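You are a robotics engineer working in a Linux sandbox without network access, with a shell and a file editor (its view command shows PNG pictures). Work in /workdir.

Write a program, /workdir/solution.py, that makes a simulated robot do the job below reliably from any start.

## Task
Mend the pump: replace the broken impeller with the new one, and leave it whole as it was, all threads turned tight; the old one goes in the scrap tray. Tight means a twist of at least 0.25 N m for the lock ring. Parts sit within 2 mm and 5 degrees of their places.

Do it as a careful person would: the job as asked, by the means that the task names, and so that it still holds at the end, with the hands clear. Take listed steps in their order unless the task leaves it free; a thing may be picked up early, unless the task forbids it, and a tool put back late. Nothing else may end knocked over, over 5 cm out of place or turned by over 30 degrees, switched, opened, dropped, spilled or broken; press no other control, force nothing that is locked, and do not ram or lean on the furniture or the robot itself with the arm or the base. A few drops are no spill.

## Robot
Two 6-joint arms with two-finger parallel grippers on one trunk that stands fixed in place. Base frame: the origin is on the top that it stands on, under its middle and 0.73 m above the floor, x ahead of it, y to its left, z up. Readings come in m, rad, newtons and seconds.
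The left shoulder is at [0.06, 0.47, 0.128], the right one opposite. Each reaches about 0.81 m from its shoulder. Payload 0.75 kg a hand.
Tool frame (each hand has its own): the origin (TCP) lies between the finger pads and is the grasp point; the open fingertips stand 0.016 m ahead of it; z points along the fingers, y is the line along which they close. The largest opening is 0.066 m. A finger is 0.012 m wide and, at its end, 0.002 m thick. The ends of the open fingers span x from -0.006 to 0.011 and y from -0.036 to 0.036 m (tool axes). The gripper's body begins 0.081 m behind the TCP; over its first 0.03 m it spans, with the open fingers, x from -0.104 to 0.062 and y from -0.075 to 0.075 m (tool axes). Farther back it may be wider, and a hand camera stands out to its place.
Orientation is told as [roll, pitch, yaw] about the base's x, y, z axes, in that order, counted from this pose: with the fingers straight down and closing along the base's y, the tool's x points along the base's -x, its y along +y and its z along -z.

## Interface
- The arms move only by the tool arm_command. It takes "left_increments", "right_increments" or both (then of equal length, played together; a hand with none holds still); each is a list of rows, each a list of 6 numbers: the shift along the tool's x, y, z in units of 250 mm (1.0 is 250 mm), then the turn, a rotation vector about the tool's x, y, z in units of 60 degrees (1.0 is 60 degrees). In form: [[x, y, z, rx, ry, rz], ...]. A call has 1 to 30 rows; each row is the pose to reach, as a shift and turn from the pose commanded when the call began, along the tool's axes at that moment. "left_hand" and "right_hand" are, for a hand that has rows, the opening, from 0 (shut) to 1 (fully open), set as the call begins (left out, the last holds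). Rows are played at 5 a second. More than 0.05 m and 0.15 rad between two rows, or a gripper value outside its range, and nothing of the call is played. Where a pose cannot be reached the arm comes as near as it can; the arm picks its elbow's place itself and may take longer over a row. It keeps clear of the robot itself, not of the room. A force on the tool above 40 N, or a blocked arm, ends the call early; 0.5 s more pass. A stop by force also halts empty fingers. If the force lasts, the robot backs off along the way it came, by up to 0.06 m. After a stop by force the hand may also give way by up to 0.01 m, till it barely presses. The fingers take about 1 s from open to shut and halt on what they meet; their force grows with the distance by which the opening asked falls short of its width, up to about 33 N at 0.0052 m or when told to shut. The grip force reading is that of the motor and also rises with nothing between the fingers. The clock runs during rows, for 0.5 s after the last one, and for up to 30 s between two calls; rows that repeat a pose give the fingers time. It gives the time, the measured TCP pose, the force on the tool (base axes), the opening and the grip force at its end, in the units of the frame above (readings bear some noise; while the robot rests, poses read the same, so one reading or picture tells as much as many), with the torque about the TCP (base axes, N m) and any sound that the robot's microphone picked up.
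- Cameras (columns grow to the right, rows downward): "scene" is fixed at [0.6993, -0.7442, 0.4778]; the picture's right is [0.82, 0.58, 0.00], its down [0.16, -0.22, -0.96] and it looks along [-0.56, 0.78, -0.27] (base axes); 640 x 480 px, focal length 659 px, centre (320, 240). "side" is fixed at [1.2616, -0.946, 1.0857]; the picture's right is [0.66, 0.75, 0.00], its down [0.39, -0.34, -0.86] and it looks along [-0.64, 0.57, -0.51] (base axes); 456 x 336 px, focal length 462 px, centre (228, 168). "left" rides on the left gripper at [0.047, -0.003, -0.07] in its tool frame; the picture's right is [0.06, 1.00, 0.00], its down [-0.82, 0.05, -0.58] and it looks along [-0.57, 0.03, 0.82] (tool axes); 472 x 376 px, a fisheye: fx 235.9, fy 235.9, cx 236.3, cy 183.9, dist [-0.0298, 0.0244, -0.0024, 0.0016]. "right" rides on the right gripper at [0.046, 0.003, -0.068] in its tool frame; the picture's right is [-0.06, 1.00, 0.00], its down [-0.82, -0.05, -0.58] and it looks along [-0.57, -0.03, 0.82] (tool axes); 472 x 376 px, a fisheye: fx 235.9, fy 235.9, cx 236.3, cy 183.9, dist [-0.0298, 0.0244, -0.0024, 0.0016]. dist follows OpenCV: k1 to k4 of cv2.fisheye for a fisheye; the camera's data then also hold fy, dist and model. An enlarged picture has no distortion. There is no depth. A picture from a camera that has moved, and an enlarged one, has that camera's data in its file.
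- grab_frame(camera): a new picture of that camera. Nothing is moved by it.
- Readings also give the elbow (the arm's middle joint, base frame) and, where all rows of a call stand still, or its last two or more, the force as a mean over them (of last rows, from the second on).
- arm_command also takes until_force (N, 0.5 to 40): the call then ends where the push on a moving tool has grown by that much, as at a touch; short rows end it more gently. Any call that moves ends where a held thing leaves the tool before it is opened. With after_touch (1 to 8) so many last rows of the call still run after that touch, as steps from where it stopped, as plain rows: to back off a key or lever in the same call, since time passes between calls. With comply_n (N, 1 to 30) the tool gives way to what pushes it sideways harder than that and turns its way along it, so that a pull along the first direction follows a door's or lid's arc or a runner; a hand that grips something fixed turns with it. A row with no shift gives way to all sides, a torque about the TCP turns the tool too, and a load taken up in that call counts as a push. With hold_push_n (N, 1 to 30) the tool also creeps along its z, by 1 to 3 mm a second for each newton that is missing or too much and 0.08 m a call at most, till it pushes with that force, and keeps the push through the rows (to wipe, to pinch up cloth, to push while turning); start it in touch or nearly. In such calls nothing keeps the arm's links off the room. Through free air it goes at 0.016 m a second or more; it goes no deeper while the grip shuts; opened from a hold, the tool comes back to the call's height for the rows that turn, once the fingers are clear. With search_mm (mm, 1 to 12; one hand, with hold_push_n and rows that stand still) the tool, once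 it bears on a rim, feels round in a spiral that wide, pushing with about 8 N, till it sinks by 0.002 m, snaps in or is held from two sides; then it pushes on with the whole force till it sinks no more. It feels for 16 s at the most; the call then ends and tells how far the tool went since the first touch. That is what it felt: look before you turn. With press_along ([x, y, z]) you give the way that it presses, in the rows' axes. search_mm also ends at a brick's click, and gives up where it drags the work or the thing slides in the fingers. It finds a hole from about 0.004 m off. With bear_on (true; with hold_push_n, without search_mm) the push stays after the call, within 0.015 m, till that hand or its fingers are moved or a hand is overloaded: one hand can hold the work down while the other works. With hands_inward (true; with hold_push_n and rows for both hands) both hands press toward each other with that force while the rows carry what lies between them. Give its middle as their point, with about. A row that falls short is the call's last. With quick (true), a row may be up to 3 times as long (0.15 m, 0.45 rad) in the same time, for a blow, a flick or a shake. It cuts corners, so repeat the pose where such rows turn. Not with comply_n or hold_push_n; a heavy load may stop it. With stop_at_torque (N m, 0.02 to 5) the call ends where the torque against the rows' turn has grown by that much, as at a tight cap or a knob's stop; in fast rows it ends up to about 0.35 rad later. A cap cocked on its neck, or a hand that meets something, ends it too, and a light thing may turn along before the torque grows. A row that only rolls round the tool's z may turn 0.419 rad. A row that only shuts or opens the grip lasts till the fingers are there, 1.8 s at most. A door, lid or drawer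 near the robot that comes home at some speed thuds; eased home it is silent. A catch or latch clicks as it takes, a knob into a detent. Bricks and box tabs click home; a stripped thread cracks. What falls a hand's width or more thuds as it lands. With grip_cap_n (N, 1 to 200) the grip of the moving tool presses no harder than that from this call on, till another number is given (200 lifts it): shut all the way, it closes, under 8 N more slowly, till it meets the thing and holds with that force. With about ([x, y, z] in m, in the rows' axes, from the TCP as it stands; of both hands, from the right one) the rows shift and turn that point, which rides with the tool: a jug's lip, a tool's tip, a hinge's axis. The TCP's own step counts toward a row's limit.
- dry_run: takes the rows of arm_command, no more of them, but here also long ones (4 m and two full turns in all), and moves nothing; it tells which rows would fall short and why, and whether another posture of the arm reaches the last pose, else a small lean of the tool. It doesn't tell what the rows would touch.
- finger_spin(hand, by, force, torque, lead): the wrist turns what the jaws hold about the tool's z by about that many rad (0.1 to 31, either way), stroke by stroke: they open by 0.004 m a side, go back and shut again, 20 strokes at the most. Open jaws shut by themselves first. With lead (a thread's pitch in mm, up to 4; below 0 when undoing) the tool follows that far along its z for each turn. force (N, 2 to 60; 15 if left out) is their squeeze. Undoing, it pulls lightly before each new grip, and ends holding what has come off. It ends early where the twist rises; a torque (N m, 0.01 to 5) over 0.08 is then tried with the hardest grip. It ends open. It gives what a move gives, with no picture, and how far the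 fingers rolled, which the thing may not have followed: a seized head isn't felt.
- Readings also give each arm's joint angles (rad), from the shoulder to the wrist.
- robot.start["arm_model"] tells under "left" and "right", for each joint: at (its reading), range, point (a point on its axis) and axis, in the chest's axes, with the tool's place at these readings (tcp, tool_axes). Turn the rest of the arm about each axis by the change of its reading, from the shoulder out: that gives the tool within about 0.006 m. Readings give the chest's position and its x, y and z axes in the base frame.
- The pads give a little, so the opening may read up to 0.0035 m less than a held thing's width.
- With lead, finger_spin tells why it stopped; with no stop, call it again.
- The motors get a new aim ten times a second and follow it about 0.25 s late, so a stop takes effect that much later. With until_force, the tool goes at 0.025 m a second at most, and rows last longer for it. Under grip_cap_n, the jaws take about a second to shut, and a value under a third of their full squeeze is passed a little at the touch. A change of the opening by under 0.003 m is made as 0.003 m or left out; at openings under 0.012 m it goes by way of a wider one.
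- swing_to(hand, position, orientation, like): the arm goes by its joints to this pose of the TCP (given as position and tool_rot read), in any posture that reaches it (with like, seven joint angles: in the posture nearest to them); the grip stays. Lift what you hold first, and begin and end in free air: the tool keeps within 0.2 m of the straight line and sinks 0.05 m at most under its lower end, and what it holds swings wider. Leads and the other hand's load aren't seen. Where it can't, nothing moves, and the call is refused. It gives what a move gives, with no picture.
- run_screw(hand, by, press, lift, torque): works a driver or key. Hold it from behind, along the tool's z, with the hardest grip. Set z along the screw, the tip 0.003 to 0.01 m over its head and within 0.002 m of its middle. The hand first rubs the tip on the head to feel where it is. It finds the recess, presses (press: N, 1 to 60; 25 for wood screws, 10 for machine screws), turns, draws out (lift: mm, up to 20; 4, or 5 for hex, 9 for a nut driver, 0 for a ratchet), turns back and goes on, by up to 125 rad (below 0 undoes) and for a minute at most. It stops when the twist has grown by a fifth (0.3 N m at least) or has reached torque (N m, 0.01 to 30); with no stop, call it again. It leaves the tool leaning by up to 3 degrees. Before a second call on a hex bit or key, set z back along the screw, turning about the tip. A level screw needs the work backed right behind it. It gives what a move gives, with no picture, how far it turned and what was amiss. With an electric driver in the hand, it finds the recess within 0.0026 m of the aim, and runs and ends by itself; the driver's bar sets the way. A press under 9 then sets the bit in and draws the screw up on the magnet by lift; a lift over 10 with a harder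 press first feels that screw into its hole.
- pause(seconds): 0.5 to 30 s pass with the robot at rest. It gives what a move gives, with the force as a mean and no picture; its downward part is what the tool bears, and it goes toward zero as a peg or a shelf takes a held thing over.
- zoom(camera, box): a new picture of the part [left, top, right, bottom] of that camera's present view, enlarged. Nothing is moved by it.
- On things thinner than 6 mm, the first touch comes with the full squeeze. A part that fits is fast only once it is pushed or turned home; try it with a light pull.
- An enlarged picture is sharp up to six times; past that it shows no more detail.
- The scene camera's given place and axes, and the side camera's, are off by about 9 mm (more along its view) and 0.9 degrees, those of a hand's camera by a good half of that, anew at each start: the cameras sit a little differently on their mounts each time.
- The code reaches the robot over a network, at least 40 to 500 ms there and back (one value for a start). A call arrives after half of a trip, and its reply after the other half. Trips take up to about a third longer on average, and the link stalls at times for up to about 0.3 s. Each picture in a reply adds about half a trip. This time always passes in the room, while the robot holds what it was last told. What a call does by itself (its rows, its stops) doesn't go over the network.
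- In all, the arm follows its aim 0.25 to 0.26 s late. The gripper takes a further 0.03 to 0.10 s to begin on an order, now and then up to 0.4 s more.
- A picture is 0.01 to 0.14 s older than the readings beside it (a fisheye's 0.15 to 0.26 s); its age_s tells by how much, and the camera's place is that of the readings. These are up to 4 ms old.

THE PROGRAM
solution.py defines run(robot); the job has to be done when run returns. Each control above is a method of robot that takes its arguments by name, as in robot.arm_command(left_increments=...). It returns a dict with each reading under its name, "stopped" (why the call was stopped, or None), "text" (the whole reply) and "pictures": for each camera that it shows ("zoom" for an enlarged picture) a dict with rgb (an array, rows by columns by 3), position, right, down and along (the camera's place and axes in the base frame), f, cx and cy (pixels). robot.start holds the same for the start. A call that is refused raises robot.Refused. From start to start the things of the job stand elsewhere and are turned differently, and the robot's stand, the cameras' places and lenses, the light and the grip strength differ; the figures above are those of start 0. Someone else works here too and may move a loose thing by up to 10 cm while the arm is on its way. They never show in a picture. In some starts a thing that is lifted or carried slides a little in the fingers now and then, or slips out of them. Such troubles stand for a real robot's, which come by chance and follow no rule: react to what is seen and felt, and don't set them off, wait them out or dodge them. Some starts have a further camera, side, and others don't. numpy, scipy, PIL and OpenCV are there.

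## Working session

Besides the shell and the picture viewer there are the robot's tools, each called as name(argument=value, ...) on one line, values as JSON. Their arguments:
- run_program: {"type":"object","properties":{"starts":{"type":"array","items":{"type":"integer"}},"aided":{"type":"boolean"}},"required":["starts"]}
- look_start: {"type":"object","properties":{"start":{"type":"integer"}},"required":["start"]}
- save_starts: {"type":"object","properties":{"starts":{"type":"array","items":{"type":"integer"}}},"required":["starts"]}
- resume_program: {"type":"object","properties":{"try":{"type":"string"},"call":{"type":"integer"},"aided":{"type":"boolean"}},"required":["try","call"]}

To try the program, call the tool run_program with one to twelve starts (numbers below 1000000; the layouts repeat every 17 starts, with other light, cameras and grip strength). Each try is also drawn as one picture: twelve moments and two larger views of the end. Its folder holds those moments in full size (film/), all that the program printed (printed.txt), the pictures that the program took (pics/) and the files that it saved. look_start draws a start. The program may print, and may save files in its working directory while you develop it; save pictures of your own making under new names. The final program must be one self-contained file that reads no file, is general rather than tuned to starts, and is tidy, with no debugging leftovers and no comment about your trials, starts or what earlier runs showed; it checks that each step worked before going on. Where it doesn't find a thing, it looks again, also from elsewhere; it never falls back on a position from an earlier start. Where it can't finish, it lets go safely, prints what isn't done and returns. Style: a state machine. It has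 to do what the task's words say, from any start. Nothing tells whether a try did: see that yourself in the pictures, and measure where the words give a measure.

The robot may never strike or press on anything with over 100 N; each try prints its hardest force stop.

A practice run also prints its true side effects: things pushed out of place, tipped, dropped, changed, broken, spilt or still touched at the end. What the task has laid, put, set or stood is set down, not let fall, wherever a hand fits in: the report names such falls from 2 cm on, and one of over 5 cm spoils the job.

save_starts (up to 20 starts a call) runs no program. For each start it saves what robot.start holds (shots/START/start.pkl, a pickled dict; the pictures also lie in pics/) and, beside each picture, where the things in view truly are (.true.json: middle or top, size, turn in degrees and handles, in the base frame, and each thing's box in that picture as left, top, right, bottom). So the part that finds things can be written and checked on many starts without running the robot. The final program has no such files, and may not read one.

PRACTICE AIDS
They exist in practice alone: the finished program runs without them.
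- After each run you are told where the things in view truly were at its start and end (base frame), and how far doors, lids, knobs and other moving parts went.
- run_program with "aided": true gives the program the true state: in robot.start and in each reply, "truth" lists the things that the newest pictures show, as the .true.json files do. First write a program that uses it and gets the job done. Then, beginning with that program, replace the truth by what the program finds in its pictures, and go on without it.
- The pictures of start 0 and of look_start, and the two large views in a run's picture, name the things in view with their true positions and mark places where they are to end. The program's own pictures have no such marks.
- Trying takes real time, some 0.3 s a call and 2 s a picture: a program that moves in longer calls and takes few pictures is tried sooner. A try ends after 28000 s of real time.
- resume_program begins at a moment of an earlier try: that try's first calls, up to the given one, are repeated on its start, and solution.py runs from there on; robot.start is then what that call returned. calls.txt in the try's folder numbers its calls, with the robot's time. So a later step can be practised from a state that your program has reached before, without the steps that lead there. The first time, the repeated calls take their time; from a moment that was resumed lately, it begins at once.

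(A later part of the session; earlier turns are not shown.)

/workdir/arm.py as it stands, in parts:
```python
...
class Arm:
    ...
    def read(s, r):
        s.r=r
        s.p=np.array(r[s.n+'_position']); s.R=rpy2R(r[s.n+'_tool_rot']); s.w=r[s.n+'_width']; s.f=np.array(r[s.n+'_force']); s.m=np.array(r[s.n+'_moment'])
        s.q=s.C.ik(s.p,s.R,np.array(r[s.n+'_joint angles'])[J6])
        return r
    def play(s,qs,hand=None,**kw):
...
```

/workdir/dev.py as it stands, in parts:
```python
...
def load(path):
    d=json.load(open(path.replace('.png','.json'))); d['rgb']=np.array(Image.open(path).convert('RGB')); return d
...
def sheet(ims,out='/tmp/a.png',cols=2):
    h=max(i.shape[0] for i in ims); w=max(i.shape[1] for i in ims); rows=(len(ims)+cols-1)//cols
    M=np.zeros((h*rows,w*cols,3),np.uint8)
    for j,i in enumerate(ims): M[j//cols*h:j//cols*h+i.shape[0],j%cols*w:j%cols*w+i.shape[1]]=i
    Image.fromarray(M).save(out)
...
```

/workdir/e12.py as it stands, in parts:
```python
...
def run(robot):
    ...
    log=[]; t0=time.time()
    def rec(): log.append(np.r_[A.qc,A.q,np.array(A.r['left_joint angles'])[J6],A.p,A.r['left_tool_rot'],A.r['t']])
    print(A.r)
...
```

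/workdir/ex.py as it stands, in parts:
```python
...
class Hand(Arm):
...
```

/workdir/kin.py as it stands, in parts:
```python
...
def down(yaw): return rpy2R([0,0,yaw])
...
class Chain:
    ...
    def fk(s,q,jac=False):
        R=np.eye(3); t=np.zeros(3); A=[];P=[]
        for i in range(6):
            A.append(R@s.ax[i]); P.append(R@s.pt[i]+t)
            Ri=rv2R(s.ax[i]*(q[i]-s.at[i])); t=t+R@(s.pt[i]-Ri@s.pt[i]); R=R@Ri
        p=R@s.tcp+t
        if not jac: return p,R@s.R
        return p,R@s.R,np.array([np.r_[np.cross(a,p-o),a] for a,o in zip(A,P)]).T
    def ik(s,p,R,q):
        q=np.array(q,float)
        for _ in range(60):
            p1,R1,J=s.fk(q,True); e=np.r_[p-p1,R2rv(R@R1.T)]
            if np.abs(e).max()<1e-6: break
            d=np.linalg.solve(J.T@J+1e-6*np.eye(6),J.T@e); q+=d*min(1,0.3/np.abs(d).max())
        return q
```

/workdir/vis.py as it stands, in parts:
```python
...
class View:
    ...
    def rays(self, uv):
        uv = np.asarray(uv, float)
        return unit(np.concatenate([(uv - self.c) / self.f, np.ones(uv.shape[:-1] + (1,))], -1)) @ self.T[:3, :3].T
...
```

```bash
cd /workdir && cat ex.py mk.sh e19.py e18.py e17.py e16.py e15.py a1.py a2.py a4.py mont.py
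```

```text
import pickle
class Hand(Arm):
    def T(s): return pose(s.R,s.p*1000)
    def look(s,box=(116,0,356,240)):
        r=s.robot.zoom(camera=s.n,box=list(box)); v=View(r['pictures']['zoom']); s.last=r
        v.T=s.T()@s.X@inv(s.T())@v.T
        LOG.append(dict(pic=r['pictures']['zoom'],T=v.T,tool=s.T(),w=s.w*1000,truth=r.get('truth'))); pickle.dump(LOG,open('log.pkl','wb'))
        return v
    def calib(s):
        s.X=np.eye(4); v=s.look((116,80,356,280))
        T,sh=search([v],fingers(F,s.w*1000),s.T(),spread=(7,0.01),reach=40,tries=5); s.X=inv(T)@s.T(); print('calib',s.X[:3,3].round(1),sh)
    def to(s,T,fine=True,**kw):
        if fine: es=s.settle(T[:3,3]/1000,T[:3,:3],tol=0.8,**kw)
        else: s.go(T[:3,3]/1000,T[:3,:3],**kw)
    def fing(s): return (fingers(F,s.w*1000),s.T())
LOG=[]
def scene(robot,P,half):
    c=robot.start0['pictures']['scene']; d=np.array(P)/1000-c['position']; z=d@c['along']; u=c['cx']+c['f']*(d@c['right'])/z; v=c['cy']+c['f']*(d@c['down'])/z; h=c['f']*half/1000/z
    return robot.r.zoom(camera='scene',box=[int(max(0,u-h*4/3)),int(max(0,v-h)),int(min(640,u+h*4/3)),int(min(480,v+h))])
class SC:
    def __init__(s,robot,k): s.r=robot; s.start0=pickle.load(open(f'/workdir/shots/{k}/start.pkl','rb'))
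def over(P,z,yaw,dx=2): return P@pose(down(yaw),(0,0,z))@pose(t=(-dx,0,0))
def sP(P): return (P[:3,3].round(1),np.degrees(turn_of(P[:3,:3])).round(2))

def resume(robot,k,name,X):
    s0=pickle.load(open(f'/workdir/shots/{k}/start.pkl','rb'))
    if name+'_position' not in robot.start: robot.start.update(robot.pause(seconds=0.5))
    robot.start['arm_model']=s0['arm_model']; robot.start['chest position']=s0['chest position']
    A=Hand(robot,name); A.X=pose(t=X); return A
def resync(A,r):
    A.read(r); A.qc=A.q.copy(); A.side=np.zeros(6)
def roll(A,a,per=0.3,**kw):
    n=int(np.ceil(abs(a)/per)); qs=[A.qc+np.array([0,0,0,0,0,a*k/n])*np.sign(A.C.ax[5]@A.C.R[:,2]) for k in range(1,n+1)]
    A.side[5]=0
    return A.play(qs,**kw)
#!/bin/bash
cat kin.py vis.py geo.py arm.py ex.py $1 | grep -v "^from vis import" > solution.py
def run(robot):
    tr={}
    def note(r):
        for t in r.get('truth') or []:
            if 'centre' in t: tr[t['name']]=t
    note(robot.start); log=[]
    def shot(A,tag,P=None,rad=100):
        if P is None: r=robot.grab_frame(camera=A.n); pic=r['pictures'][A.n]
        else:
            V=apply(inv(A.T()),P)-[47,0,-70]; V=np.array([[0,1,0],[-.82,0,-.57],[-.57,0,.82]])@V; d=np.linalg.norm(V)
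            uv=np.array([236,184])+236*np.arccos(V[2]/d)*unit(V[:2]); h=int(min(150,236*np.arctan(rad/d)+12)); u=int(np.clip(uv[0],h,472-h)); v=int(np.clip(uv[1],h,376-h))
            r=robot.zoom(camera=A.n,box=[u-h,v-h,u+h,v+h]); pic=r['pictures']['zoom']
        note(r); log.append(dict(tag=tag,arm=A.n,pic=pic,tool=A.T(),q=A.q.copy(),qc=A.qc.copy(),raw=np.array(A.r[A.n+'_joint angles'])[J6],w=A.w*1000,truth=dict(tr)))
    def go(A,p,dyaw=0,tilt=(0,0)):
        p=np.array(p,float)/1000; sh=A.C.pt[0]; A.go(p,down(np.arctan2(p[1]-sh[1],p[0]-sh[0])+dyaw)@turn([tilt[0],tilt[1],0]),step=0.03,turn=0.12)
    L=Hand(robot,'left'); R=Hand(robot,'right')
    for A in (L,R): shot(A,'fingers',apply(A.T(),[0,0,10]),38)
    go(L,(200,230,270)); shot(L,'survey')
    P=np.array(tr['pump body']['centre'])*1000; P[2]=0; Tr=np.array(tr['scrap tray']['centre'])*1000; Tr[2]=0
    for d,dy,tl in (((0,60,240),0,(0,0)),((0,0,230),0,(0,0)),((0,0,185),0,(0,0)),((0,-40,190),0,(0,0)),((0,0,185),1.2,(0,0)),((0,0,185),-1.2,(0,0)),((0,30,190),0,(0,0.3)),((85,60,190),0,(0,0)),((85,100,110),0,(0,0)),((0,110,130),0,(0,0))):
        go(L,P+d,dy,tl); shot(L,'pump',P+[0,0,50],95)
    go(L,Tr+[0,0,170]); shot(L,'tray',Tr,110); shot(L,'wide')
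    go(L,(260,330,230)); shot(L,'wide')
    go(R,(200,-270,240)); shot(R,'survey')
    N=np.array(tr['new impeller']['centre'])*1000; N[2]=0
    for z in (180,115): go(R,N+[0,0,z]); shot(R,'new',N+[0,0,35],55)
    go(R,N+[0,0,190])
    for d,dy,tl in (((0,-80,195),0,(0,0)),((0,0,190),0,(0,0)),((50,-30,190),0,(0,0)),((0,-30,190),0,(0,0.3)),((0,-110,140),0,(0,0))):
        go(R,P+d,dy,tl); shot(R,'pump',P+[0,0,50],95)
    pickle.dump(dict(log=log,start={k:v for k,v in robot.start.items() if k!='pictures'}),open('log.pkl','wb'))
def run(robot):
    A=resume(robot,0,'left',(3.8,0.3,-10)); sc=SC(robot,0); yaw=-1.28
    def tr(tag):
        r=robot.zoom(camera='scene',box=[300,250,400,350]); d={t['name']:t for t in r['truth']}
        print(tag,'fz',A.f[2],'mz',A.m[2],'yaw',round(np.degrees(R2rpy(A.R)[2]),1),'lag',round((A.qc[5]-A.q[5])*1000),A.r['stopped'],*[(k[-5:],d[k]['yaw']) for k in ('lock ring','pump body') if k in d],d['pump body']['centre'][:2],[l for l in A.r['text'].split('\n') if 'ound' in l])
    for k in range(17):
        r=roll(A,0.25 if k<3 else 0.06); tr(f'{k}')
        if abs(A.m[2])>0.7: break
def run(robot):
    A=resume(robot,0,'left',(3.8,0.3,-10)); sc=SC(robot,0); yaw=-1.28
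    P=pose(turn(np.radians([0.0,-1.7,-1.7])),(189.0,46,-2))
    def tr(tag):
        r=robot.zoom(camera='scene',box=[300,250,400,350]); d={t['name']:t for t in r['truth']}
        print(tag,'f',A.f,'m',A.m,'p',(A.p*1000).round(1),'yaw',round(np.degrees(R2rpy(A.R)[2]),1),A.r['stopped'],*[(k[-5:],(np.array(d[k]['centre'])*1000-[186,49.3,0]).round(1).tolist(),d[k]['yaw']) for k in ('pump cover','lock ring','pump body') if k in d])
    A.grip(1,n=2); tr('open')
    A.to(over(P,140,yaw+1.4,0),fine=False); A.to(over(P,130,yaw+1.4,0)); A.to(over(P,97,yaw+1.4,0),step=0.004)
    for k in range(4):
        A.grip(0,n=2); tr('grip')
        r=roll(A,2.8,stop_at_torque=0.3); tr('turned'); brief(r)
        A.grip(1,n=2); roll(A,-2.8,0.4); A.to(over(P,96-k*1.3,yaw+1.4,0))
    A.grip(0,n=2); tr('grip')
    for k in range(18):
        r=roll(A,0.25); tr(f'{k}'); brief(r)
        if abs(A.m[2])>0.5: break
        if k==11: A.grip(1,n=2); roll(A,-3,0.4); A.grip(0,n=2)
def run(robot):
    A=resume(robot,0,'left',(3.8,0.3,-10)); sc=SC(robot,0); yaw=-1.28
    P=pose(turn(np.radians([0.0,-1.5,-1.7])),(189.6,46,-2))
    def tr(tag):
        r=robot.zoom(camera='scene',box=[300,250,400,350]); d={t['name']:t for t in r['truth']}
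        print(tag,'f',A.f,'z',round(A.p[2]*1000,1),*[(k[:4],(np.array(d[k]['centre'])*1000-[186,49.3,0]).round(1).tolist(),d[k]['tilt']) for k in ('pump cover','lock ring') if k in d])
    for dx,dy in ((0,0),(0,3),(0,-3),(3,0),(-3,0)):
        Pq=P@pose(t=(dx,dy,0))
        A.to(over(Pq,185,yaw,2),step=0.005,fine=False); A.to(over(Pq,176,yaw,2),step=0.004); tr(f'{dx},{dy} above')
        A.to(over(Pq,155,yaw,2),step=0.002,fine=False); tr('   mid')
        A.to(over(Pq,146,yaw,2),step=0.002,fine=False); tr('   down')
def run(robot):
    A=resume(robot,0,'left',(3.8,0.3,-10)); sc=SC(robot,0); yaw=-1.28
    P=pose(turn(np.radians([-0.3,-1.8,-1.7])),(189.4,46,-1.6))
    Q=P@pose(t=(93,-22,0)); S=plate(-70)
    A.to(over(Q,150,yaw,3),fine=False)
    for z in (80,55):
        A.to(over(Q,z,yaw,3),step=0.01); Q,sh=search([A.look()],S,Q,[A.fing()],spread=(5,0.01),tries=1); print(z,sP(Q),sh)
    A.to(over(Q,25,yaw,3),step=0.004,fine=False); A.to(over(Q,31.5,yaw,3),step=0.003); Q,sh=fit([A.look()],S,Q,[A.fing()],spread=(5,0.01)); print(sP(Q),sh,(inv(Q)@A.T()@[3,0,16,1]).round(1))
    scene(sc,(278,25,20),35)
    A.grip(0,n=3); A.show('grip'); H=inv(A.T())@Q
    A.to(over(Q,140,yaw,3),step=0.006,fine=False); truth(scene(sc,(278,25,120),50),['plate'])
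    N,sh=fit([A.look((166,100,306,240))],S,A.T()@H,[A.fing()],spread=(2,0.08)); H=inv(A.T())@N; print('held',sP(H@pose(down(0))),sP(N),sh)
    A.to(over(P,140,yaw,3),step=0.015,fine=False)
    for z in (100,92,82,76,70):
        P,sh=fit([A.look()],opened(),P,[A.fing(),(S,A.T()@H)],spread=(5,0.03)); print(z,sP(P),sh)
        T=over(P,z+30,yaw,3); want=apply(P,[0,0,z]); T[:3,3]+=want-(T@H)[:3,3]
        A.to(T,step=0.003,fine=z>85); A.show(z); print('  foot',(inv(P)@A.T()@H)[:3,3].round(1))
        truth(scene(sc,(185,50,85),45),['plate','body'])
    A.grip(0.65,n=2); truth(scene(sc,(185,50,85),45),['plate','seal','body'])
    A.to(over(P,150,yaw,3),step=0.005,fine=False); A.look(); A.grip(1)
    Q=P@pose(t=(100,70,0))
    S=[Ring(BLACK,30,0,30,19.8),Ring(GREEN,15.5,30,42),Ring(GREEN,22,42,68)]
    for z in (130,100):
        A.to(over(Q,z,yaw,3),step=0.01); Q,sh=search([A.look()],S,Q,[A.fing()],spread=(5,0.01),tries=1); print(z,sP(Q),sh)
    A.to(over(Q,56,yaw,3),step=0.004,fine=False); A.to(over(Q,62,yaw,3),step=0.003); Q,sh=fit([A.look()],S,Q,[A.fing()],spread=(5,0.01)); print(sP(Q),sh,(inv(Q)@A.T()@[3,0,16,1]).round(1))
    A.grip(0,n=3); A.show('grip'); H=inv(A.T())@Q
    A.to(over(Q,195,yaw,3),step=0.006,fine=False); A.look(); truth(scene(sc,(288,118,150),60),['cover','ring','strainer'])
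    A.to(over(P,195,yaw,3),step=0.015,fine=False)
    S=[Ring(BLACK,30,-21,9,19.8),Ring(GREEN,15.5,30,42),Ring(GREEN,22,42,68)]
    for z in (118,108,100,94,88,83):
        P,sh=fit([A.look()],opened()+plate(),P,[A.fing(),(S,A.T()@H)],spread=(5,0.03)); print(z,sP(P),sh)
        T=over(P,z+62,yaw,3); want=apply(P,[0,0,z]); T[:3,3]+=want-(T@H)[:3,3]
        A.to(T,step=0.003,fine=z>105); A.show(z); print('  foot',(inv(P)@A.T()@H)[:3,3].round(1))
        truth(scene(sc,(185,50,105),55),['cover','ring'])
    A.grip(1,n=2); truth(scene(sc,(185,50,105),55)); A.look()
from dev import *; from geo import *; from kin import *; import pickle,sys
out={}
for k in (1,3,5,8,12,15):
    D=pickle.load(open(f'runs/023_start{k}/log.pkl','rb')); ims=[]
    for arm in ('left','right'):
        L=[l for l in D['log'] if l['arm']==arm]; l=L[0]; v=View(l['pic'])
        T,sh=search([v],fingers(F,l['w']),l['tool'],spread=(7,0.01),reach=40,tries=5); X=inv(T)@l['tool']; print(k,arm,X[:3,3].round(1),round(sh,2))
        for l in L:
            if l['tag']!='pump': continue
            v=View(l['pic']); v.T=l['tool']@X@inv(l['tool'])@v.T
            Pt=np.array(l['truth']['pump body']['centre'])*1000; Pt[2]=0
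            P,sh=search([v],body(G)+top(G),pose(t=Pt),[(fingers(F,l['w']),l['tool'])],spread=(15,0.07),reach=50,tries=7,enough=0.7)
            true=pose(t=Pt)@inv(P)@l['tool']
            print('  ',(l['tool'][:3,3]-Pt).round(0),'err',(true[:3,3]-l['tool'][:3,3]).round(1),np.degrees(turn_of(true[:3,:3]@l['tool'][:3,:3].T)).round(1),round(sh,2))
            out.setdefault((k,arm),[]).append(dict(q=l['q'],qc=l['qc'],tool=l['tool'],true=true,P=P,sh=sh,cam=inv(l['tool'])@v.T))
            ims.append(cv2.resize(draw(v,[(body(G)+top(G),P)],[(fingers(F,l['w']),l['tool'])],k=1),(380,380)))
    sheet(ims,f'/tmp/s{k}.png',5)
pickle.dump(out,open('/tmp/a1.pkl','wb'))
from dev import *; from kin import *; import pickle
from scipy.optimize import least_squares
s0=pickle.load(open('shots/0/start.pkl','rb')); C=Chain(s0,'left'); L=np.load('runs/015_start0/log.npy')
tau=np.array([C.fk(l[6:12],True)[2].T@l[12:18] for l in L]); off=L[:,:6]-L[:,6:12]
for j in range(6):
    a,b=np.polyfit(off[:,j],tau[:,j],1); print(j,'k',round(a,1),'off0',round(-b/a*1e3,1),'res mrad',round(np.std(tau[:,j]-a*off[:,j]-b)/abs(a)*1e3,2),'tau sd',tau[:,j].std().round(3),tau[:,j].min().round(2),tau[:,j].max().round(2))
out=pickle.load(open('/tmp/a1.pkl','rb'))
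for (k,arm),M in out.items():
    C=Chain(pickle.load(open(f'shots/{k}/start.pkl','rb')),arm); M=[m for m in M if m['sh']>0.645]
    def res(x,pr=True):
        r=[]
        for m in M:
            p,R=C.fk(m['q']+x[:6]); T=pose(R,p*1000)@pose(t=[47,0,-70])@pose(turn(x[6:9]))@pose(t=[-47,0,70])@pose(t=x[9:12])
            Pp=T@inv(m['tool'])@m['P']; Pt=m['true']@inv(m['tool'])@m['P']
            r+=list(apply(Pp,[0,0,80])-apply(Pt,[0,0,80]))+list(np.degrees(turn_of(Pp[:3,:3]))*2)
        return np.r_[r,x[:6]/0.05,x[6:9]/0.01,x[9:12]/1] if pr else np.reshape(r,(-1,6))
    x=least_squares(res,np.zeros(12)).x; print(k,arm,'dq',np.degrees(x[:6]).round(1),'cam',np.degrees(x[6:9]).round(1),x[9:].round(1),'rms',res(x,False).std(0).round(1),np.abs(res(x,False)).max(0).round(1))
from dev import *; from geo import *; import pickle,glob
def imp(p,c=BLUE):
    g=p.get; return [Ring(BLACK,g('rm'),0.3,g('d0')),Ring(c,g('rd'),g('d0'),g('d1')),Ring(c,g('rs'),g('d1'),g('sh')),Ring(c,g('rt'),g('sh'),64)]
def pl(p,z=0):
    g=p.get; return [Ring(STEEL,g('rp'),z,z+5),Ring(STEEL,25,z+5,z+8),Ring(RED,g('ro'),z+8,z+g('st'),g('ri')),Ring(SHADE,g('ri'),z+8,z+8.5,use=False),Ring((150,75,60),g('rb'),z+8,z+19.5,g('rh'),use=False),Ring(STEEL,g('rb'),z+19.5,z+20,g('rh'))]
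def bodym(p):
    g=p.get; return body(p)+[Ring(CREAM,g('br'),66,g('zt'),g('bore')),Ring((150,135,110),g('bore')-.05,60,g('zt')-2,g('bore')-.4,use=False),Ring((150,135,110),g('bore')-.1,60,66.2,use=False)]
items=[];ims=[]
def add(v,T,key,others,model,p,**kw):
    T,sh=search([v],model(p,key),T,others,**{**dict(spread=(10,0.04),reach=50,tries=5,enough=0.75),**kw}); print(key,round(sh,2),end='; ')
    if sh>0.5: items.append([[v],T,key,others])
# impeller
p=dict(rm=9,d0=27,d1=29,rd=18,rs=5.9,sh=62.7,rt=4.6)
model=lambda p,key:imp(p)
for k in (1,3,12,15):
    for l in pickle.load(open(f'runs/023_start{k}/log.pkl','rb'))['log']:
        if l['tag']=='new': c=np.array(l['truth']['new impeller']['centre'])*1000; add(View(l['pic']),pose(t=c-[0,0,32]),'n',[],model,p,reach=80)
for l in pickle.load(open('runs/018_start0/log.pkl','rb'))[1:5]: add(View(l['pic'],l['T']),pose(t=(170,-99,8)),'n',[(fingers(F,l['w']),l['tool'])],model,p)
add(View(load('runs/018_start0/pics/328_zoom.png')),pose(t=(166,-93,93)),'n',[],model,p,reach=80)
add(View(load('runs/018_start0/pics/340_zoom.png')),pose(t=(185,49,90)),'n',[],model,p,reach=80)
p=bundle(items,model,p,['rm','d0','d1','rs','sh','rt'])
ims+=[cv2.resize(draw(i[0][0],[(model(p,0),i[1])],i[3],k=1),None,fx=.8,fy=.8) for i in items[-6:]]
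sheet(ims,'/tmp/a.png',3)
import sys
from PIL import Image, ImageDraw
def mont(files, out, cols=3, scale=1.0, label=True):
    ims=[Image.open(f).convert('RGB') for f in files]
    w=int(max(i.size[0] for i in ims)*scale); h=int(max(i.size[1] for i in ims)*scale)
    rows=(len(ims)+cols-1)//cols
    M=Image.new('RGB',(w*cols,h*rows))
    for j,im in enumerate(ims):
        im=im.resize((int(im.size[0]*scale),int(im.size[1]*scale)),Image.LANCZOS)
        if label: ImageDraw.Draw(im).text((2,2),files[j].split('/')[-1],fill=(255,255,0))
        M.paste(im,((j%cols)*w,(j//cols)*h))
    M.save(out)
if __name__=='__main__':
    mont(sys.argv[4:],sys.argv[1],int(sys.argv[2]),float(sys.argv[3]))
```

View /workdir/start0/pics/000_scene.png

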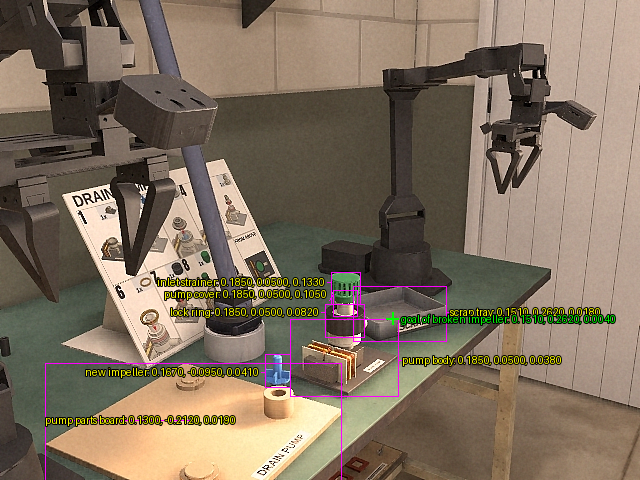

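View /workdir/start0/pics/000_side.png

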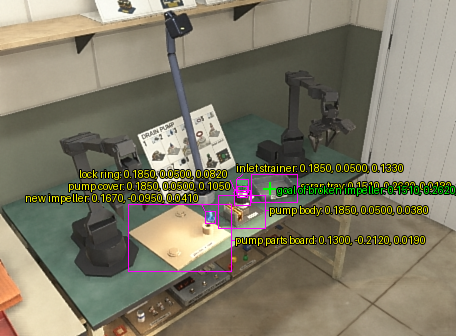

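```bash
cd /workdir && ls shots/0 shots/0/pics && python3 - <<'E'
import json,glob,numpy as np
for k in range(17):
    T={}
    for f in glob.glob(f'shots/{k}/pics/*.true.json'):
        d=json.load(open(f))
        for t in (d if isinstance(d,list) else d.get('things',d)):
            if 'centre' in t: T[t['name']]=t
    print(k,[f.split('_')[-1][:-4] for f in sorted(glob.glob(f'shots/{k}/pics/*.png'))],*[(n[:9],(np.array(T[n]['centre'])*1000).round().astype(int).tolist(),T[n]['yaw']) for n in ('pump body','scrap tray','new impeller','pump parts board') if n in T])
print(T.keys()); print(T['pump body'])
E
python3 mont.py /tmp/a.png 4 0.62 $(for k in 1 2 3 4 5 6 7 8 9 10 11 12 13 14 15 16; do echo shots/$k/pics/000_scene.png; done)
```

```text
shots/0:
pics
start.pkl

shots/0/pics:
000_left.json
000_left.png
000_left.true.json
000_right.json
000_right.png
000_right.true.json
000_scene.json
000_scene.png
000_scene.true.json
000_side.json
000_side.png
000_side.true.json
0 ['left', 'right', 'scene', 'side'] ('pump body', [185, 50, 38], 90.0) ('scrap tra', [151, 262, 18], 66.0) ('new impel', [167, -95, 41], 113.0) ('pump part', [130, -212, 19], 95.0)
1 ['left', 'right', 'scene', 'side'] ('pump body', [185, 0, 38], 90.0) ('scrap tra', [175, 294, 18], 90.0) ('new impel', [213, -203, 41], -171.0)
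2 ['left', 'right', 'scene', 'side'] ('pump body', [185, 50, 38], 90.0) ('scrap tra', [111, 255, 18], 114.0) ('new impel', [66, -156, 41], 103.0)
3 ['left', 'right', 'scene', 'side'] ('pump body', [135, 0, 38], 90.0) ('scrap tra', [32, 176, 18], 86.0) ('new impel', [111, -175, 41], -3.0) ('pump part', [82, -232, 19], 92.0)
4 ['left', 'right', 'scene', 'side'] ('pump body', [185, 50, 38], 90.0) ('scrap tra', [184, 298, 18], 108.0) ('new impel', [141, -158, 41], -161.0) ('pump part', [97, -222, 19], 81.0)
5 ['left', 'right', 'scene', 'side'] ('pump body', [185, 50, 38], 90.0) ('scrap tra', [131, 282, 18], 102.0) ('new impel', [288, -37, 18], -45.0) ('pump part', [123, -222, 19], 94.0)
6 ['left', 'right', 'scene', 'side'] ('pump body', [185, 50, 38], 90.0) ('scrap tra', [74, 264, 18], 96.0) ('new impel', [87, -183, 41], -174.0)
7 ['left', 'right', 'scene', 'side'] ('pump body', [185, 50, 38], 90.0) ('scrap tra', [71, 242, 18], 76.0) ('new impel', [167, -229, 41], -178.0) ('pump part', [77, -223, 19], 95.0)
8 ['left', 'right', 'scene', 'side'] ('pump body', [185, 50, 38], 90.0) ('scrap tra', [158, 288, 18], 112.0) ('new impel', [274, -194, 18], 88.0) ('pump part', [71, -214, 19], 84.0)
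9 ['left', 'right', 'scene', 'side'] ('pump body', [185, 50, 38], 90.0) ('scrap tra', [89, 238, 18], 85.0) ('new impel', [210, -165, 41], -73.0) ('pump part', [74, -201, 19], 91.0)
10 ['left', 'right', 'scene', 'side'] ('pump body', [185, 0, 38], 90.0) ('scrap tra', [148, 263, 18], 79.0) ('new impel', [162, -207, 41], 111.0) ('pump part', [107, -233, 19], 91.0)
11 ['left', 'right', 'scene', 'side'] ('pump body', [185, 50, 38], 90.0) ('scrap tra', [140, 237, 18], 79.0) ('new impel', [120, -201, 41], -89.0) ('pump part', [112, -225, 19], 74.0)
12 ['left', 'right', 'scene', 'side'] ('pump body', [135, 0, 38], 90.0) ('scrap tra', [90, 206, 18], 72.0) ('new impel', [106, -208, 41], -41.0) ('pump part', [84, -224, 19], 91.0)
13 ['left', 'right', 'scene', 'side'] ('scrap tra', [47, 278, 18], 89.0) ('new impel', [123, -180, 41], -160.0)
14 ['left', 'right', 'scene', 'side'] ('pump body', [185, 50, 38], 90.0) ('scrap tra', [83, 256, 18], 59.0) ('new impel', [207, -135, 41], 95.0) ('pump part', [115, -220, 19], 95.0)
15 ['left', 'right', 'scene', 'side'] ('new impel', [42, -93, 41], 92.0)
16 ['left', 'right', 'scene', 'side'] ('pump body', [135, 50, 38], 90.0) ('scrap tra', [135, 265, 18], 108.0) ('new impel', [0, -201, 41], 146.0) ('pump part', [12, -229, 19], 92.0)
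dict_keys(['new impeller', 'pump cover', 'lock ring', 'inlet strainer', 'pump body', 'scrap tray', 'pump parts board'])
{'name': 'pump body', 'centre': [0.135, 0.05, 0.038], 'size': [0.15, 0.11, 0.075], 'yaw': 90.0, 'tilt': 0, 'foot_top_z': [0.0, 0.075], 'box': [78, -32, 187, 52]}
```

View /tmp/a.png

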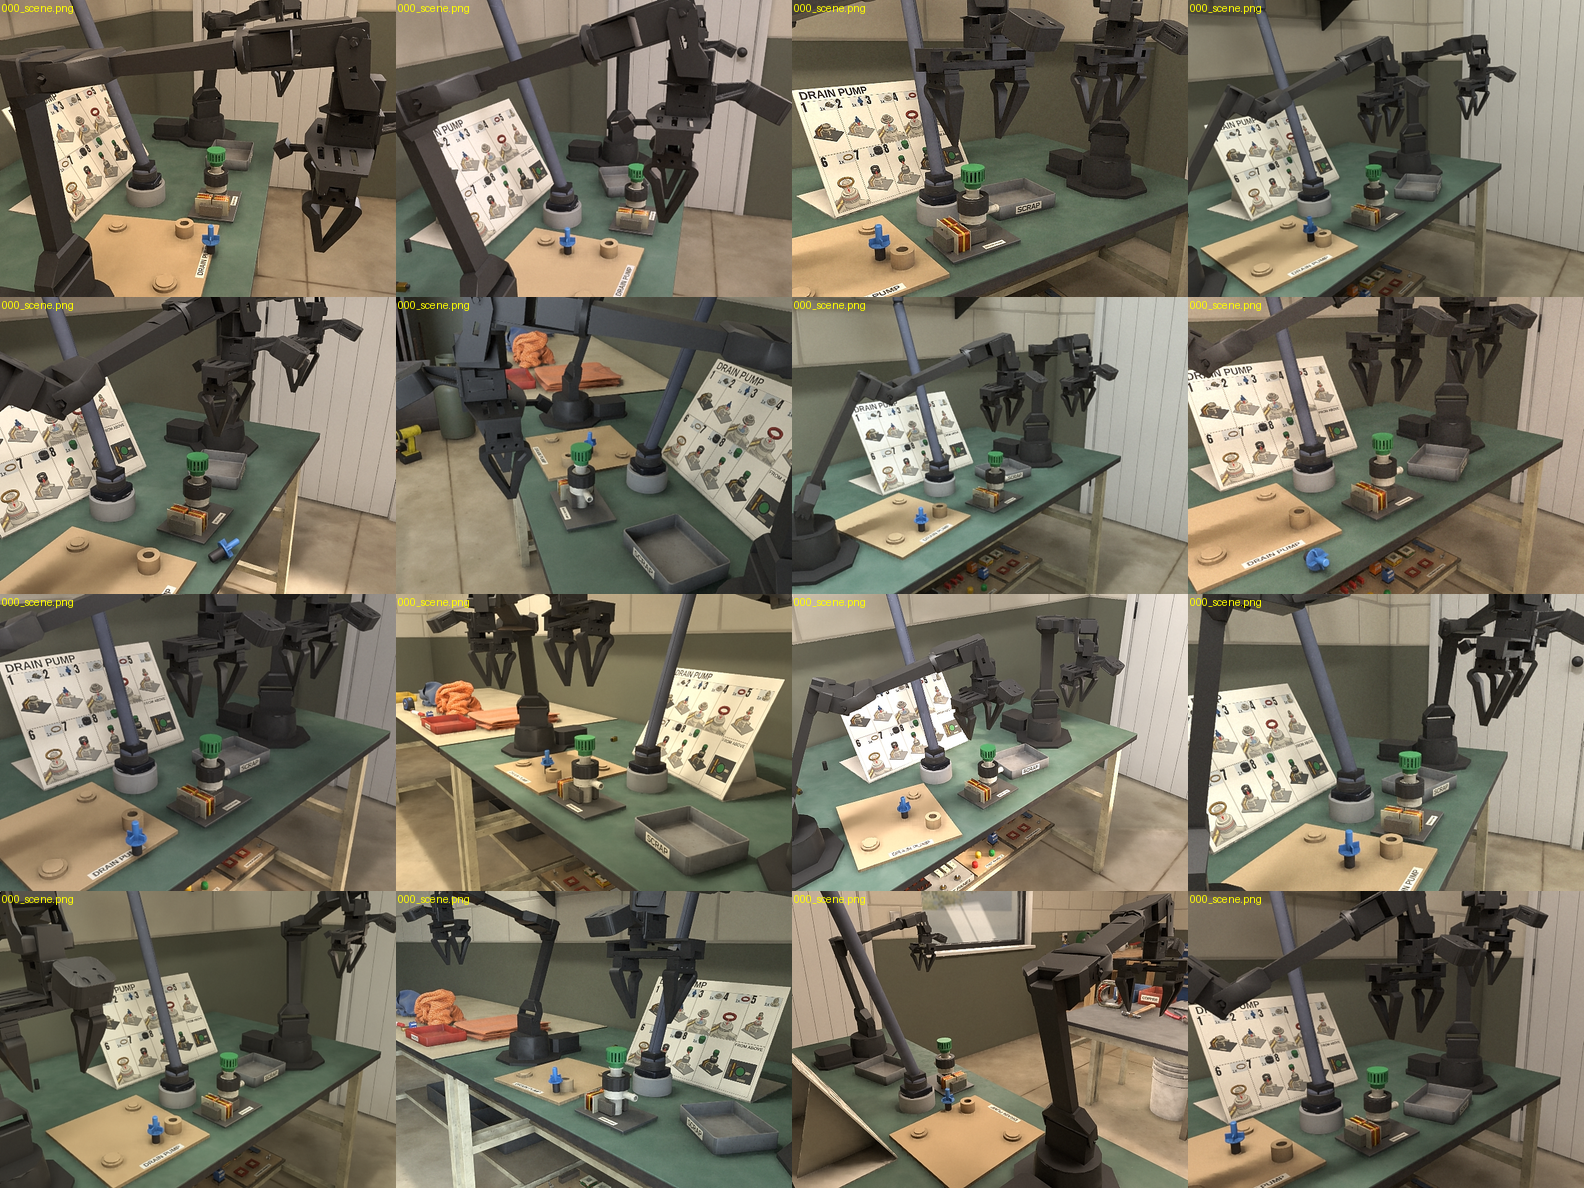

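```bash
cd /workdir && python3 - <<'E'
from dev import *; import pickle
ims=[]
for k in (1,3,8,15):
    L=pickle.load(open(f'runs/023_start{k}/log.pkl','rb'))['log']
    for l in L:
        if l['tag'] in('survey','wide'): ims.append(l['pic']['rgb'])
sheet([cv2.resize(i,None,fx=.85,fy=.85) for i in ims],'/tmp/a.png',4)
E
```

```text
(no output)
```

View /tmp/a.png

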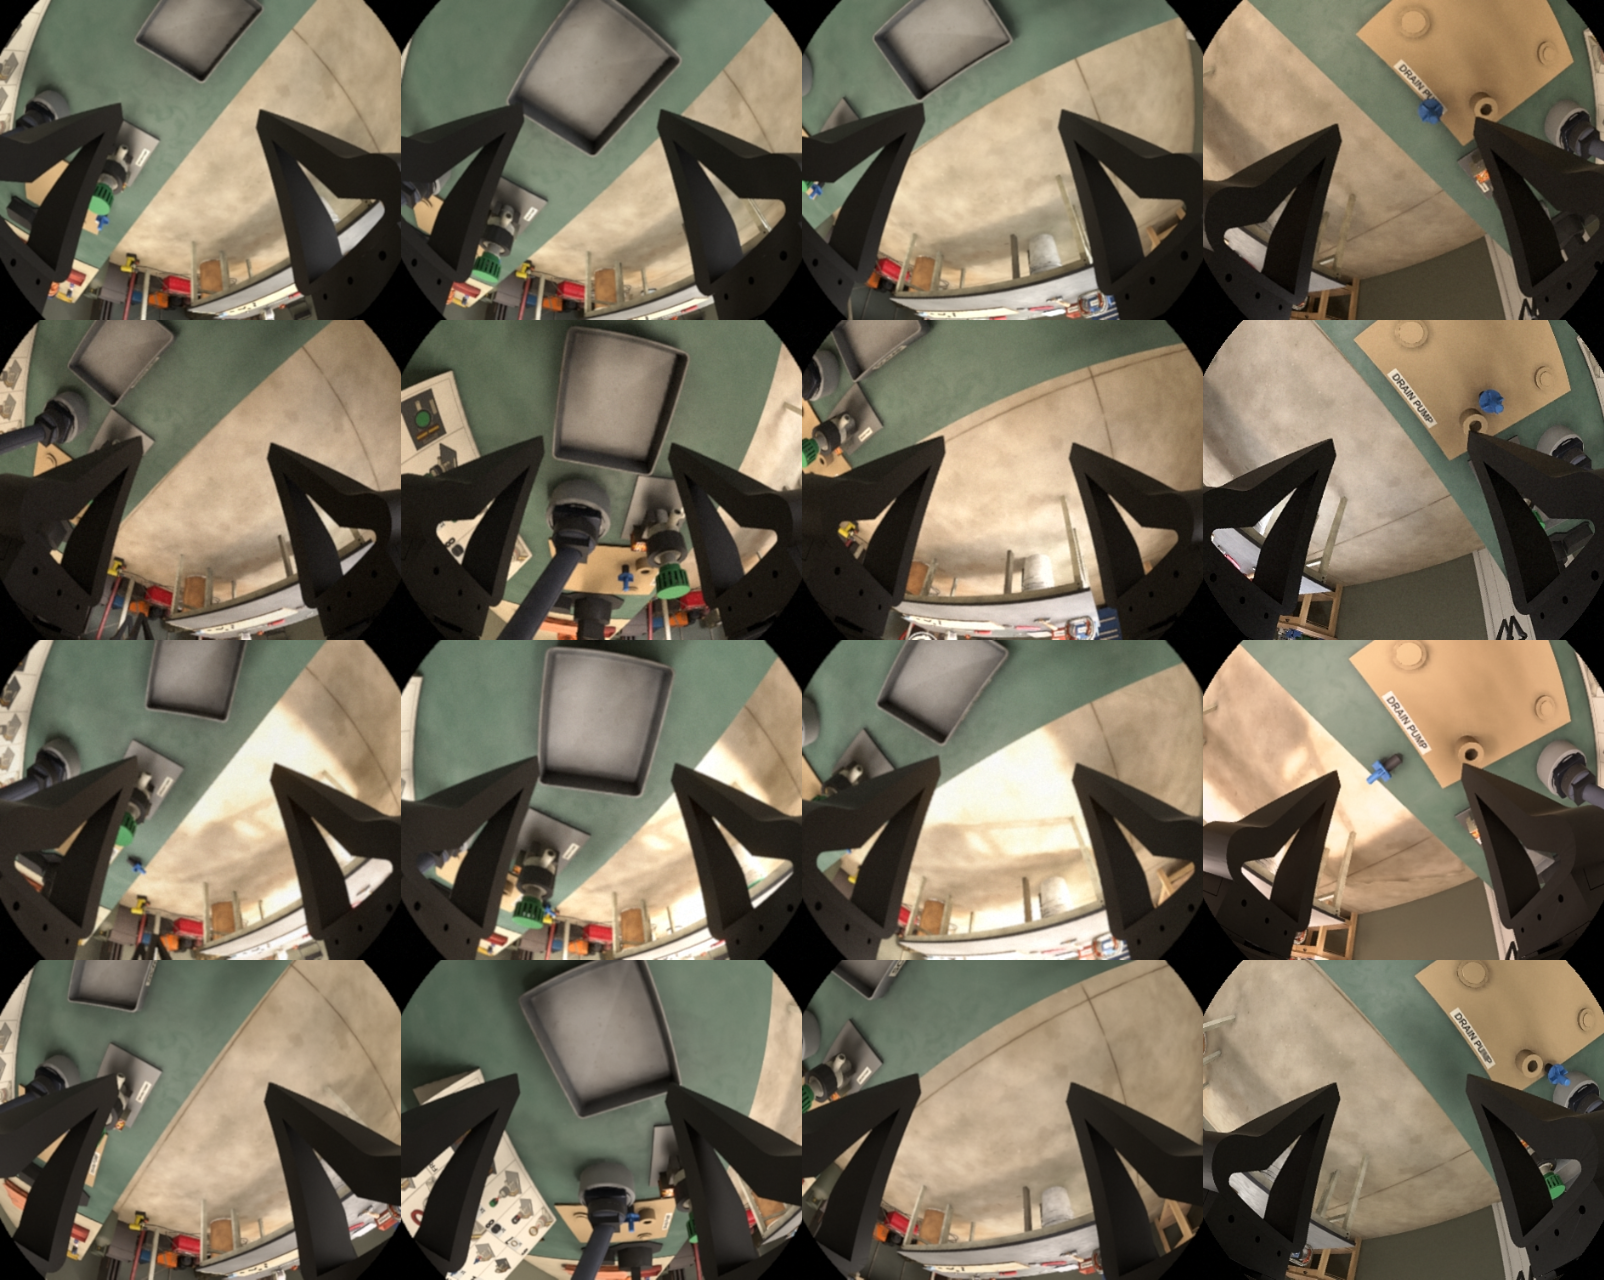

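```bash
cd /workdir && grep -h -i -o "[^|]*short[^|]*" runs/*/printed.txt | sort | uniq | head -5 | cut -c1-400; grep -h "STOPPED" runs/*/printed.txt | cut -c1-300 | sort | uniq | head -8
python3 - <<'E'
import pickle,numpy as np
s=pickle.load(open('shots/0/start.pkl','rb'))
print({k:(v if k!='rgb' else v.shape) for k,v in s['pictures']['left'].items()})
print(np.round(s['arm_model']['left']['range'],2).tolist(), np.round(s['arm_model']['left']['axis'],2).tolist())
from dev import *
v=View(s['pictures']['side']); 
for uv in ((203,178),(195,130),(185,75),(178,45)):
    d=v.rays(np.array(uv,float)); o=v.T[:3,3]; print((o-d*o[1]/d[1]).round())
v=View(s['pictures']['scene']); 
for uv in ((235,345),(228,300),(205,190),(152,5)):
    d=v.rays(np.array(uv,float)); o=v.T[:3,3]; print((o-d*o[1]/d[1]).round())
E
cat > e20.py <<'E'
def run(robot):
    A=Hand(robot,'left')
    for p,y in (((0.26,0.40,0.26),-0.3),((0.26,0.40,0.26),-0.3),((0.2,0.3,0.25),-0.8),((0.2,0.3,0.27),-0.8)):
        t=A.r['t']; r=robot.swing_to(hand='left',position=list(p),orientation=[0,0,y],like=list(A.r['left_joint angles'])); A.read(r)
        qg=A.C.ik(np.array(p),down(y),A.q); print(round(r['t']-t,1),((qg-A.q)*1000).round(1),r['stopped'],r['text'][:200].replace('\n','|'))
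    A.qc=qg
    for dz in (0.02,-0.02,0.02):
        p,R=A.C.fk(A.qc); A.play([A.C.ik(p+[0,0,dz*k/5],R,A.qc) for k in range(1,6)]); print(((A.qc-A.q)*1000).round(1))
    r=robot.zoom(camera='left',box=[116,0,356,240]); print(r.keys(),{k:(v if k!='rgb' else v.shape) for k,v in r['pictures']['zoom'].items()})
    r=robot.grab_frame(camera='left'); print(r.keys(),{k:(v if k!='rgb' else v.shape) for k,v in r['pictures']['left'].items()})
    r=robot.arm_command(left_increments=[[0,0,-0.15*k,0,0,0] for k in range(1,13)]); print(r['stopped'],'|',r['text'])
E
./mk.sh e20.py
```

```text
STOPPED stopped in row 10 (left hand): the force on the tool passed its limit at 40 N (the readings are from after the stop) (hand on the other arm); the commanded pose is now the measured one
STOPPED stopped in row 4 (left hand): the force on the tool passed its limit at 40 N (the readings are from after the stop) (hand on the other arm); the commanded pose is now the measured one
STOPPED stopped in row 6 (left hand): the force on the tool passed its limit at 42 N (the readings are from after the stop); the commanded pose is now the measured one
{'position': array([0.2953, 0.3072, 0.3456]), 'right': array([-0.0604,  0.9982,  0.0038]), 'down': array([0.8216, 0.0476, 0.568 ]), 'along': array([ 0.5668,  0.0374, -0.823 ]), 'f': 235.9, 'cx': 236.3, 'cy': 183.9, 'fy': 235.9, 'dist': array([-0.0298,  0.0244, -0.0024,  0.0016]), 'model': 'fisheye', 'age_s': 0.171, 'rgb': (376, 472, 3)}
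[[-3.05, 3.05], [-1.82, 1.22], [0.0, 0.0], [0.03, 3.11], [-3.05, 3.05], [-1.83, 2.2], [-3.05, 3.05]] [[0.0, 0.0, -1.0], [0.49, 0.87, 0.0], [0.0, 0.0, 0.0], [0.49, 0.87, 0.0], [-0.86, 0.49, -0.14], [0.49, 0.87, -0.0], [0.01, -0.0, 1.0]]
[ 36.   0. 110.]
[ -4.   0. 307.]
[-51.  -0. 511.]
[-84.   0. 614.]
[-2.  0.  8.]
[-14.   0.  86.]
[-55.  -0. 266.]
[-153.    0.  551.]
```

run_program(starts=[0], aided=true)

```text
start 0: the program ran to its end; ended at 11 s after 10 calls; force stops 0; side effects: none; picture: runs/024_start0/film.png
truly, at the start (base frame, m): new impeller middle [0.167, -0.095, 0.041], turned 113.0 degrees; pump cover middle [0.185, 0.05, 0.105], turned 90.0 degrees; slip ring middle [0.185, 0.05, 0.09], turned 90.0 degrees; lock ring middle [0.185, 0.05, 0.082], turned 90.0 degrees; inlet strainer middle [0.185, 0.05, 0.133], turned 90.0 degrees; scrap tray top [0.151, 0.262, 0.004], turned 66.0 degrees; scrap tray middle [0.151, 0.262, 0.018], turned 66.0 degrees; pump body middle [0.185, 0.05, 0.038], turned 90.0 degrees; pump parts board middle [0.13, -0.212, 0.019], turned 95.0 degrees
truly, at the end (base frame, m): new impeller middle [0.167, -0.095, 0.041], turned 113.0 degrees; pump cover middle [0.185, 0.05, 0.105], turned 90.0 degrees; lock ring middle [0.185, 0.05, 0.082], turned 90.0 degrees; inlet strainer middle [0.185, 0.05, 0.133], turned 90.0 degrees; scrap tray top [0.151, 0.262, 0.004], turned 66.0 degrees; scrap tray middle [0.151, 0.262, 0.018], turned 66.0 degrees; pump parts board middle [0.13, -0.212, 0.019], turned 95.0 degrees
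 [  0.9 -24.3   3.    1.1  -4.7   1.1] None t: 2.1|left_position: [0.2627, 0.3995, 0.2557]|left_tool_rot: [0.002, 0.026, -0.3]|left_force: [4.6, -2.4, 3.7]|left_moment: [0.07, 0.14, 0.02]|left_width: 0.066|left_grip_force: 0.0|left_joint angles
1.4 [ 6.6 -2.   1.8 -0.4 -4.8  2.6] None t: 3.5|left_position: [0.2008, 0.3012, 0.2501]|left_tool_rot: [0.0, 0.005, -0.796]|left_force: [2.1, -0.7, 3.7]|left_moment: [0.13, 0.1, 0.03]|left_width: 0.066|left_grip_force: 0.1|left_joint angles:
0.9 [  3.1   5.2 -18.4  -0.4   8.2   4. ] None t: 4.4|left_position: [0.1992, 0.3019, 0.2657]|left_tool_rot: [0.0, 0.005, -0.801]|left_force: [-3.3, 3.8, -4.5]|left_moment: [-0.12, -0.09, 0.0]|left_width: 0.066|left_grip_force: 0.1|left_joint angl
[  2.6   2.  -14.8  -0.6   5.8   3.5]
[ 0.1 -9.4 -1.1  1.  -1.6  1.2]
[  1.6   2.3 -17.8  -0.7   6.5   2.5]
dict_keys(['stopped', 'text', '1.34 times; it has an f, cx and cy of its own', 'truth', 'pictures']) {'position': array([0.1643, 0.3329, 0.3564]), 'right': array([ 0.6743,  0.7385, -0.0004]), 'down': array([ 0.607 , -0.5541,  0.5697]), 'along': array([ 0.4206, -0.3844, -0.8218]), 'f': 316.5, 'cx': 236.5, 'cy': 374.2, 'age_s': 0.172, 'rgb': (472, 472, 3)}
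dict_keys(['stopped', 'text', 'taken', 'truth', 'pictures']) {'position': array([0.1643, 0.3329, 0.3566]), 'right': array([ 0.6743,  0.7385, -0.0004]), 'down': array([ 0.6068, -0.5538,  0.5702]), 'along': array([ 0.4209, -0.3848, -0.8214]), 'f': 235.9, 'cx': 236.3, 'cy': 183.9, 'fy': 235.9, 'dist': array([-0.0298,  0.0244, -0.0024,  0.0016]), 'model': 'fisheye', 'age_s': 0.166, 'rgb': (376, 472, 3)}
None | t: 11.1
left_position: [0.1995, 0.3005, 0.4067]
left_tool_rot: [0.002, 0.005, -0.799]
left_force: [-2.6, 3.5, -7.5]
left_moment: [-0.1, -0.1, 0.01]
left_width: 0.066
left_grip_force: 0.1
left_joint angles: [0.883, -0.274, 0.0, 1.229, 0.0, 2.194, 0.082]
left_elbow: [0.0452, 0.4891, 0.4331]
left hand out of reach, approached as far as the arm can: row 4 (row 4: joint 5 at its end (1 is at the shoulder); short by 0.03 m and 0.0 rad)
right_position: [0.3008, -0.4698, 0.3259]
right_tool_rot: [-0.002, 0.007, 0.003]
right_force: [-0.4, -0.3, -0.5]
right_moment: [0.02, 0.01, 0.05]
right_width: 0.066
right_grip_force: 0.1
right_joint angles: [0.002, -0.335, 0.0, 1.585, -0.002, 1.901, -0.003]
right_elbow: [0.018, -0.47, 0.431]
left joints allow a turn about the tool's z of: [3.142, -2.967]
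chest position: [-0.0, 0.0, 0.128]
chest axes: [[1.0, 0.0, 0.0], [0.0, 1.0, 0.0], [0.0, 0.0, 1.0]]
```

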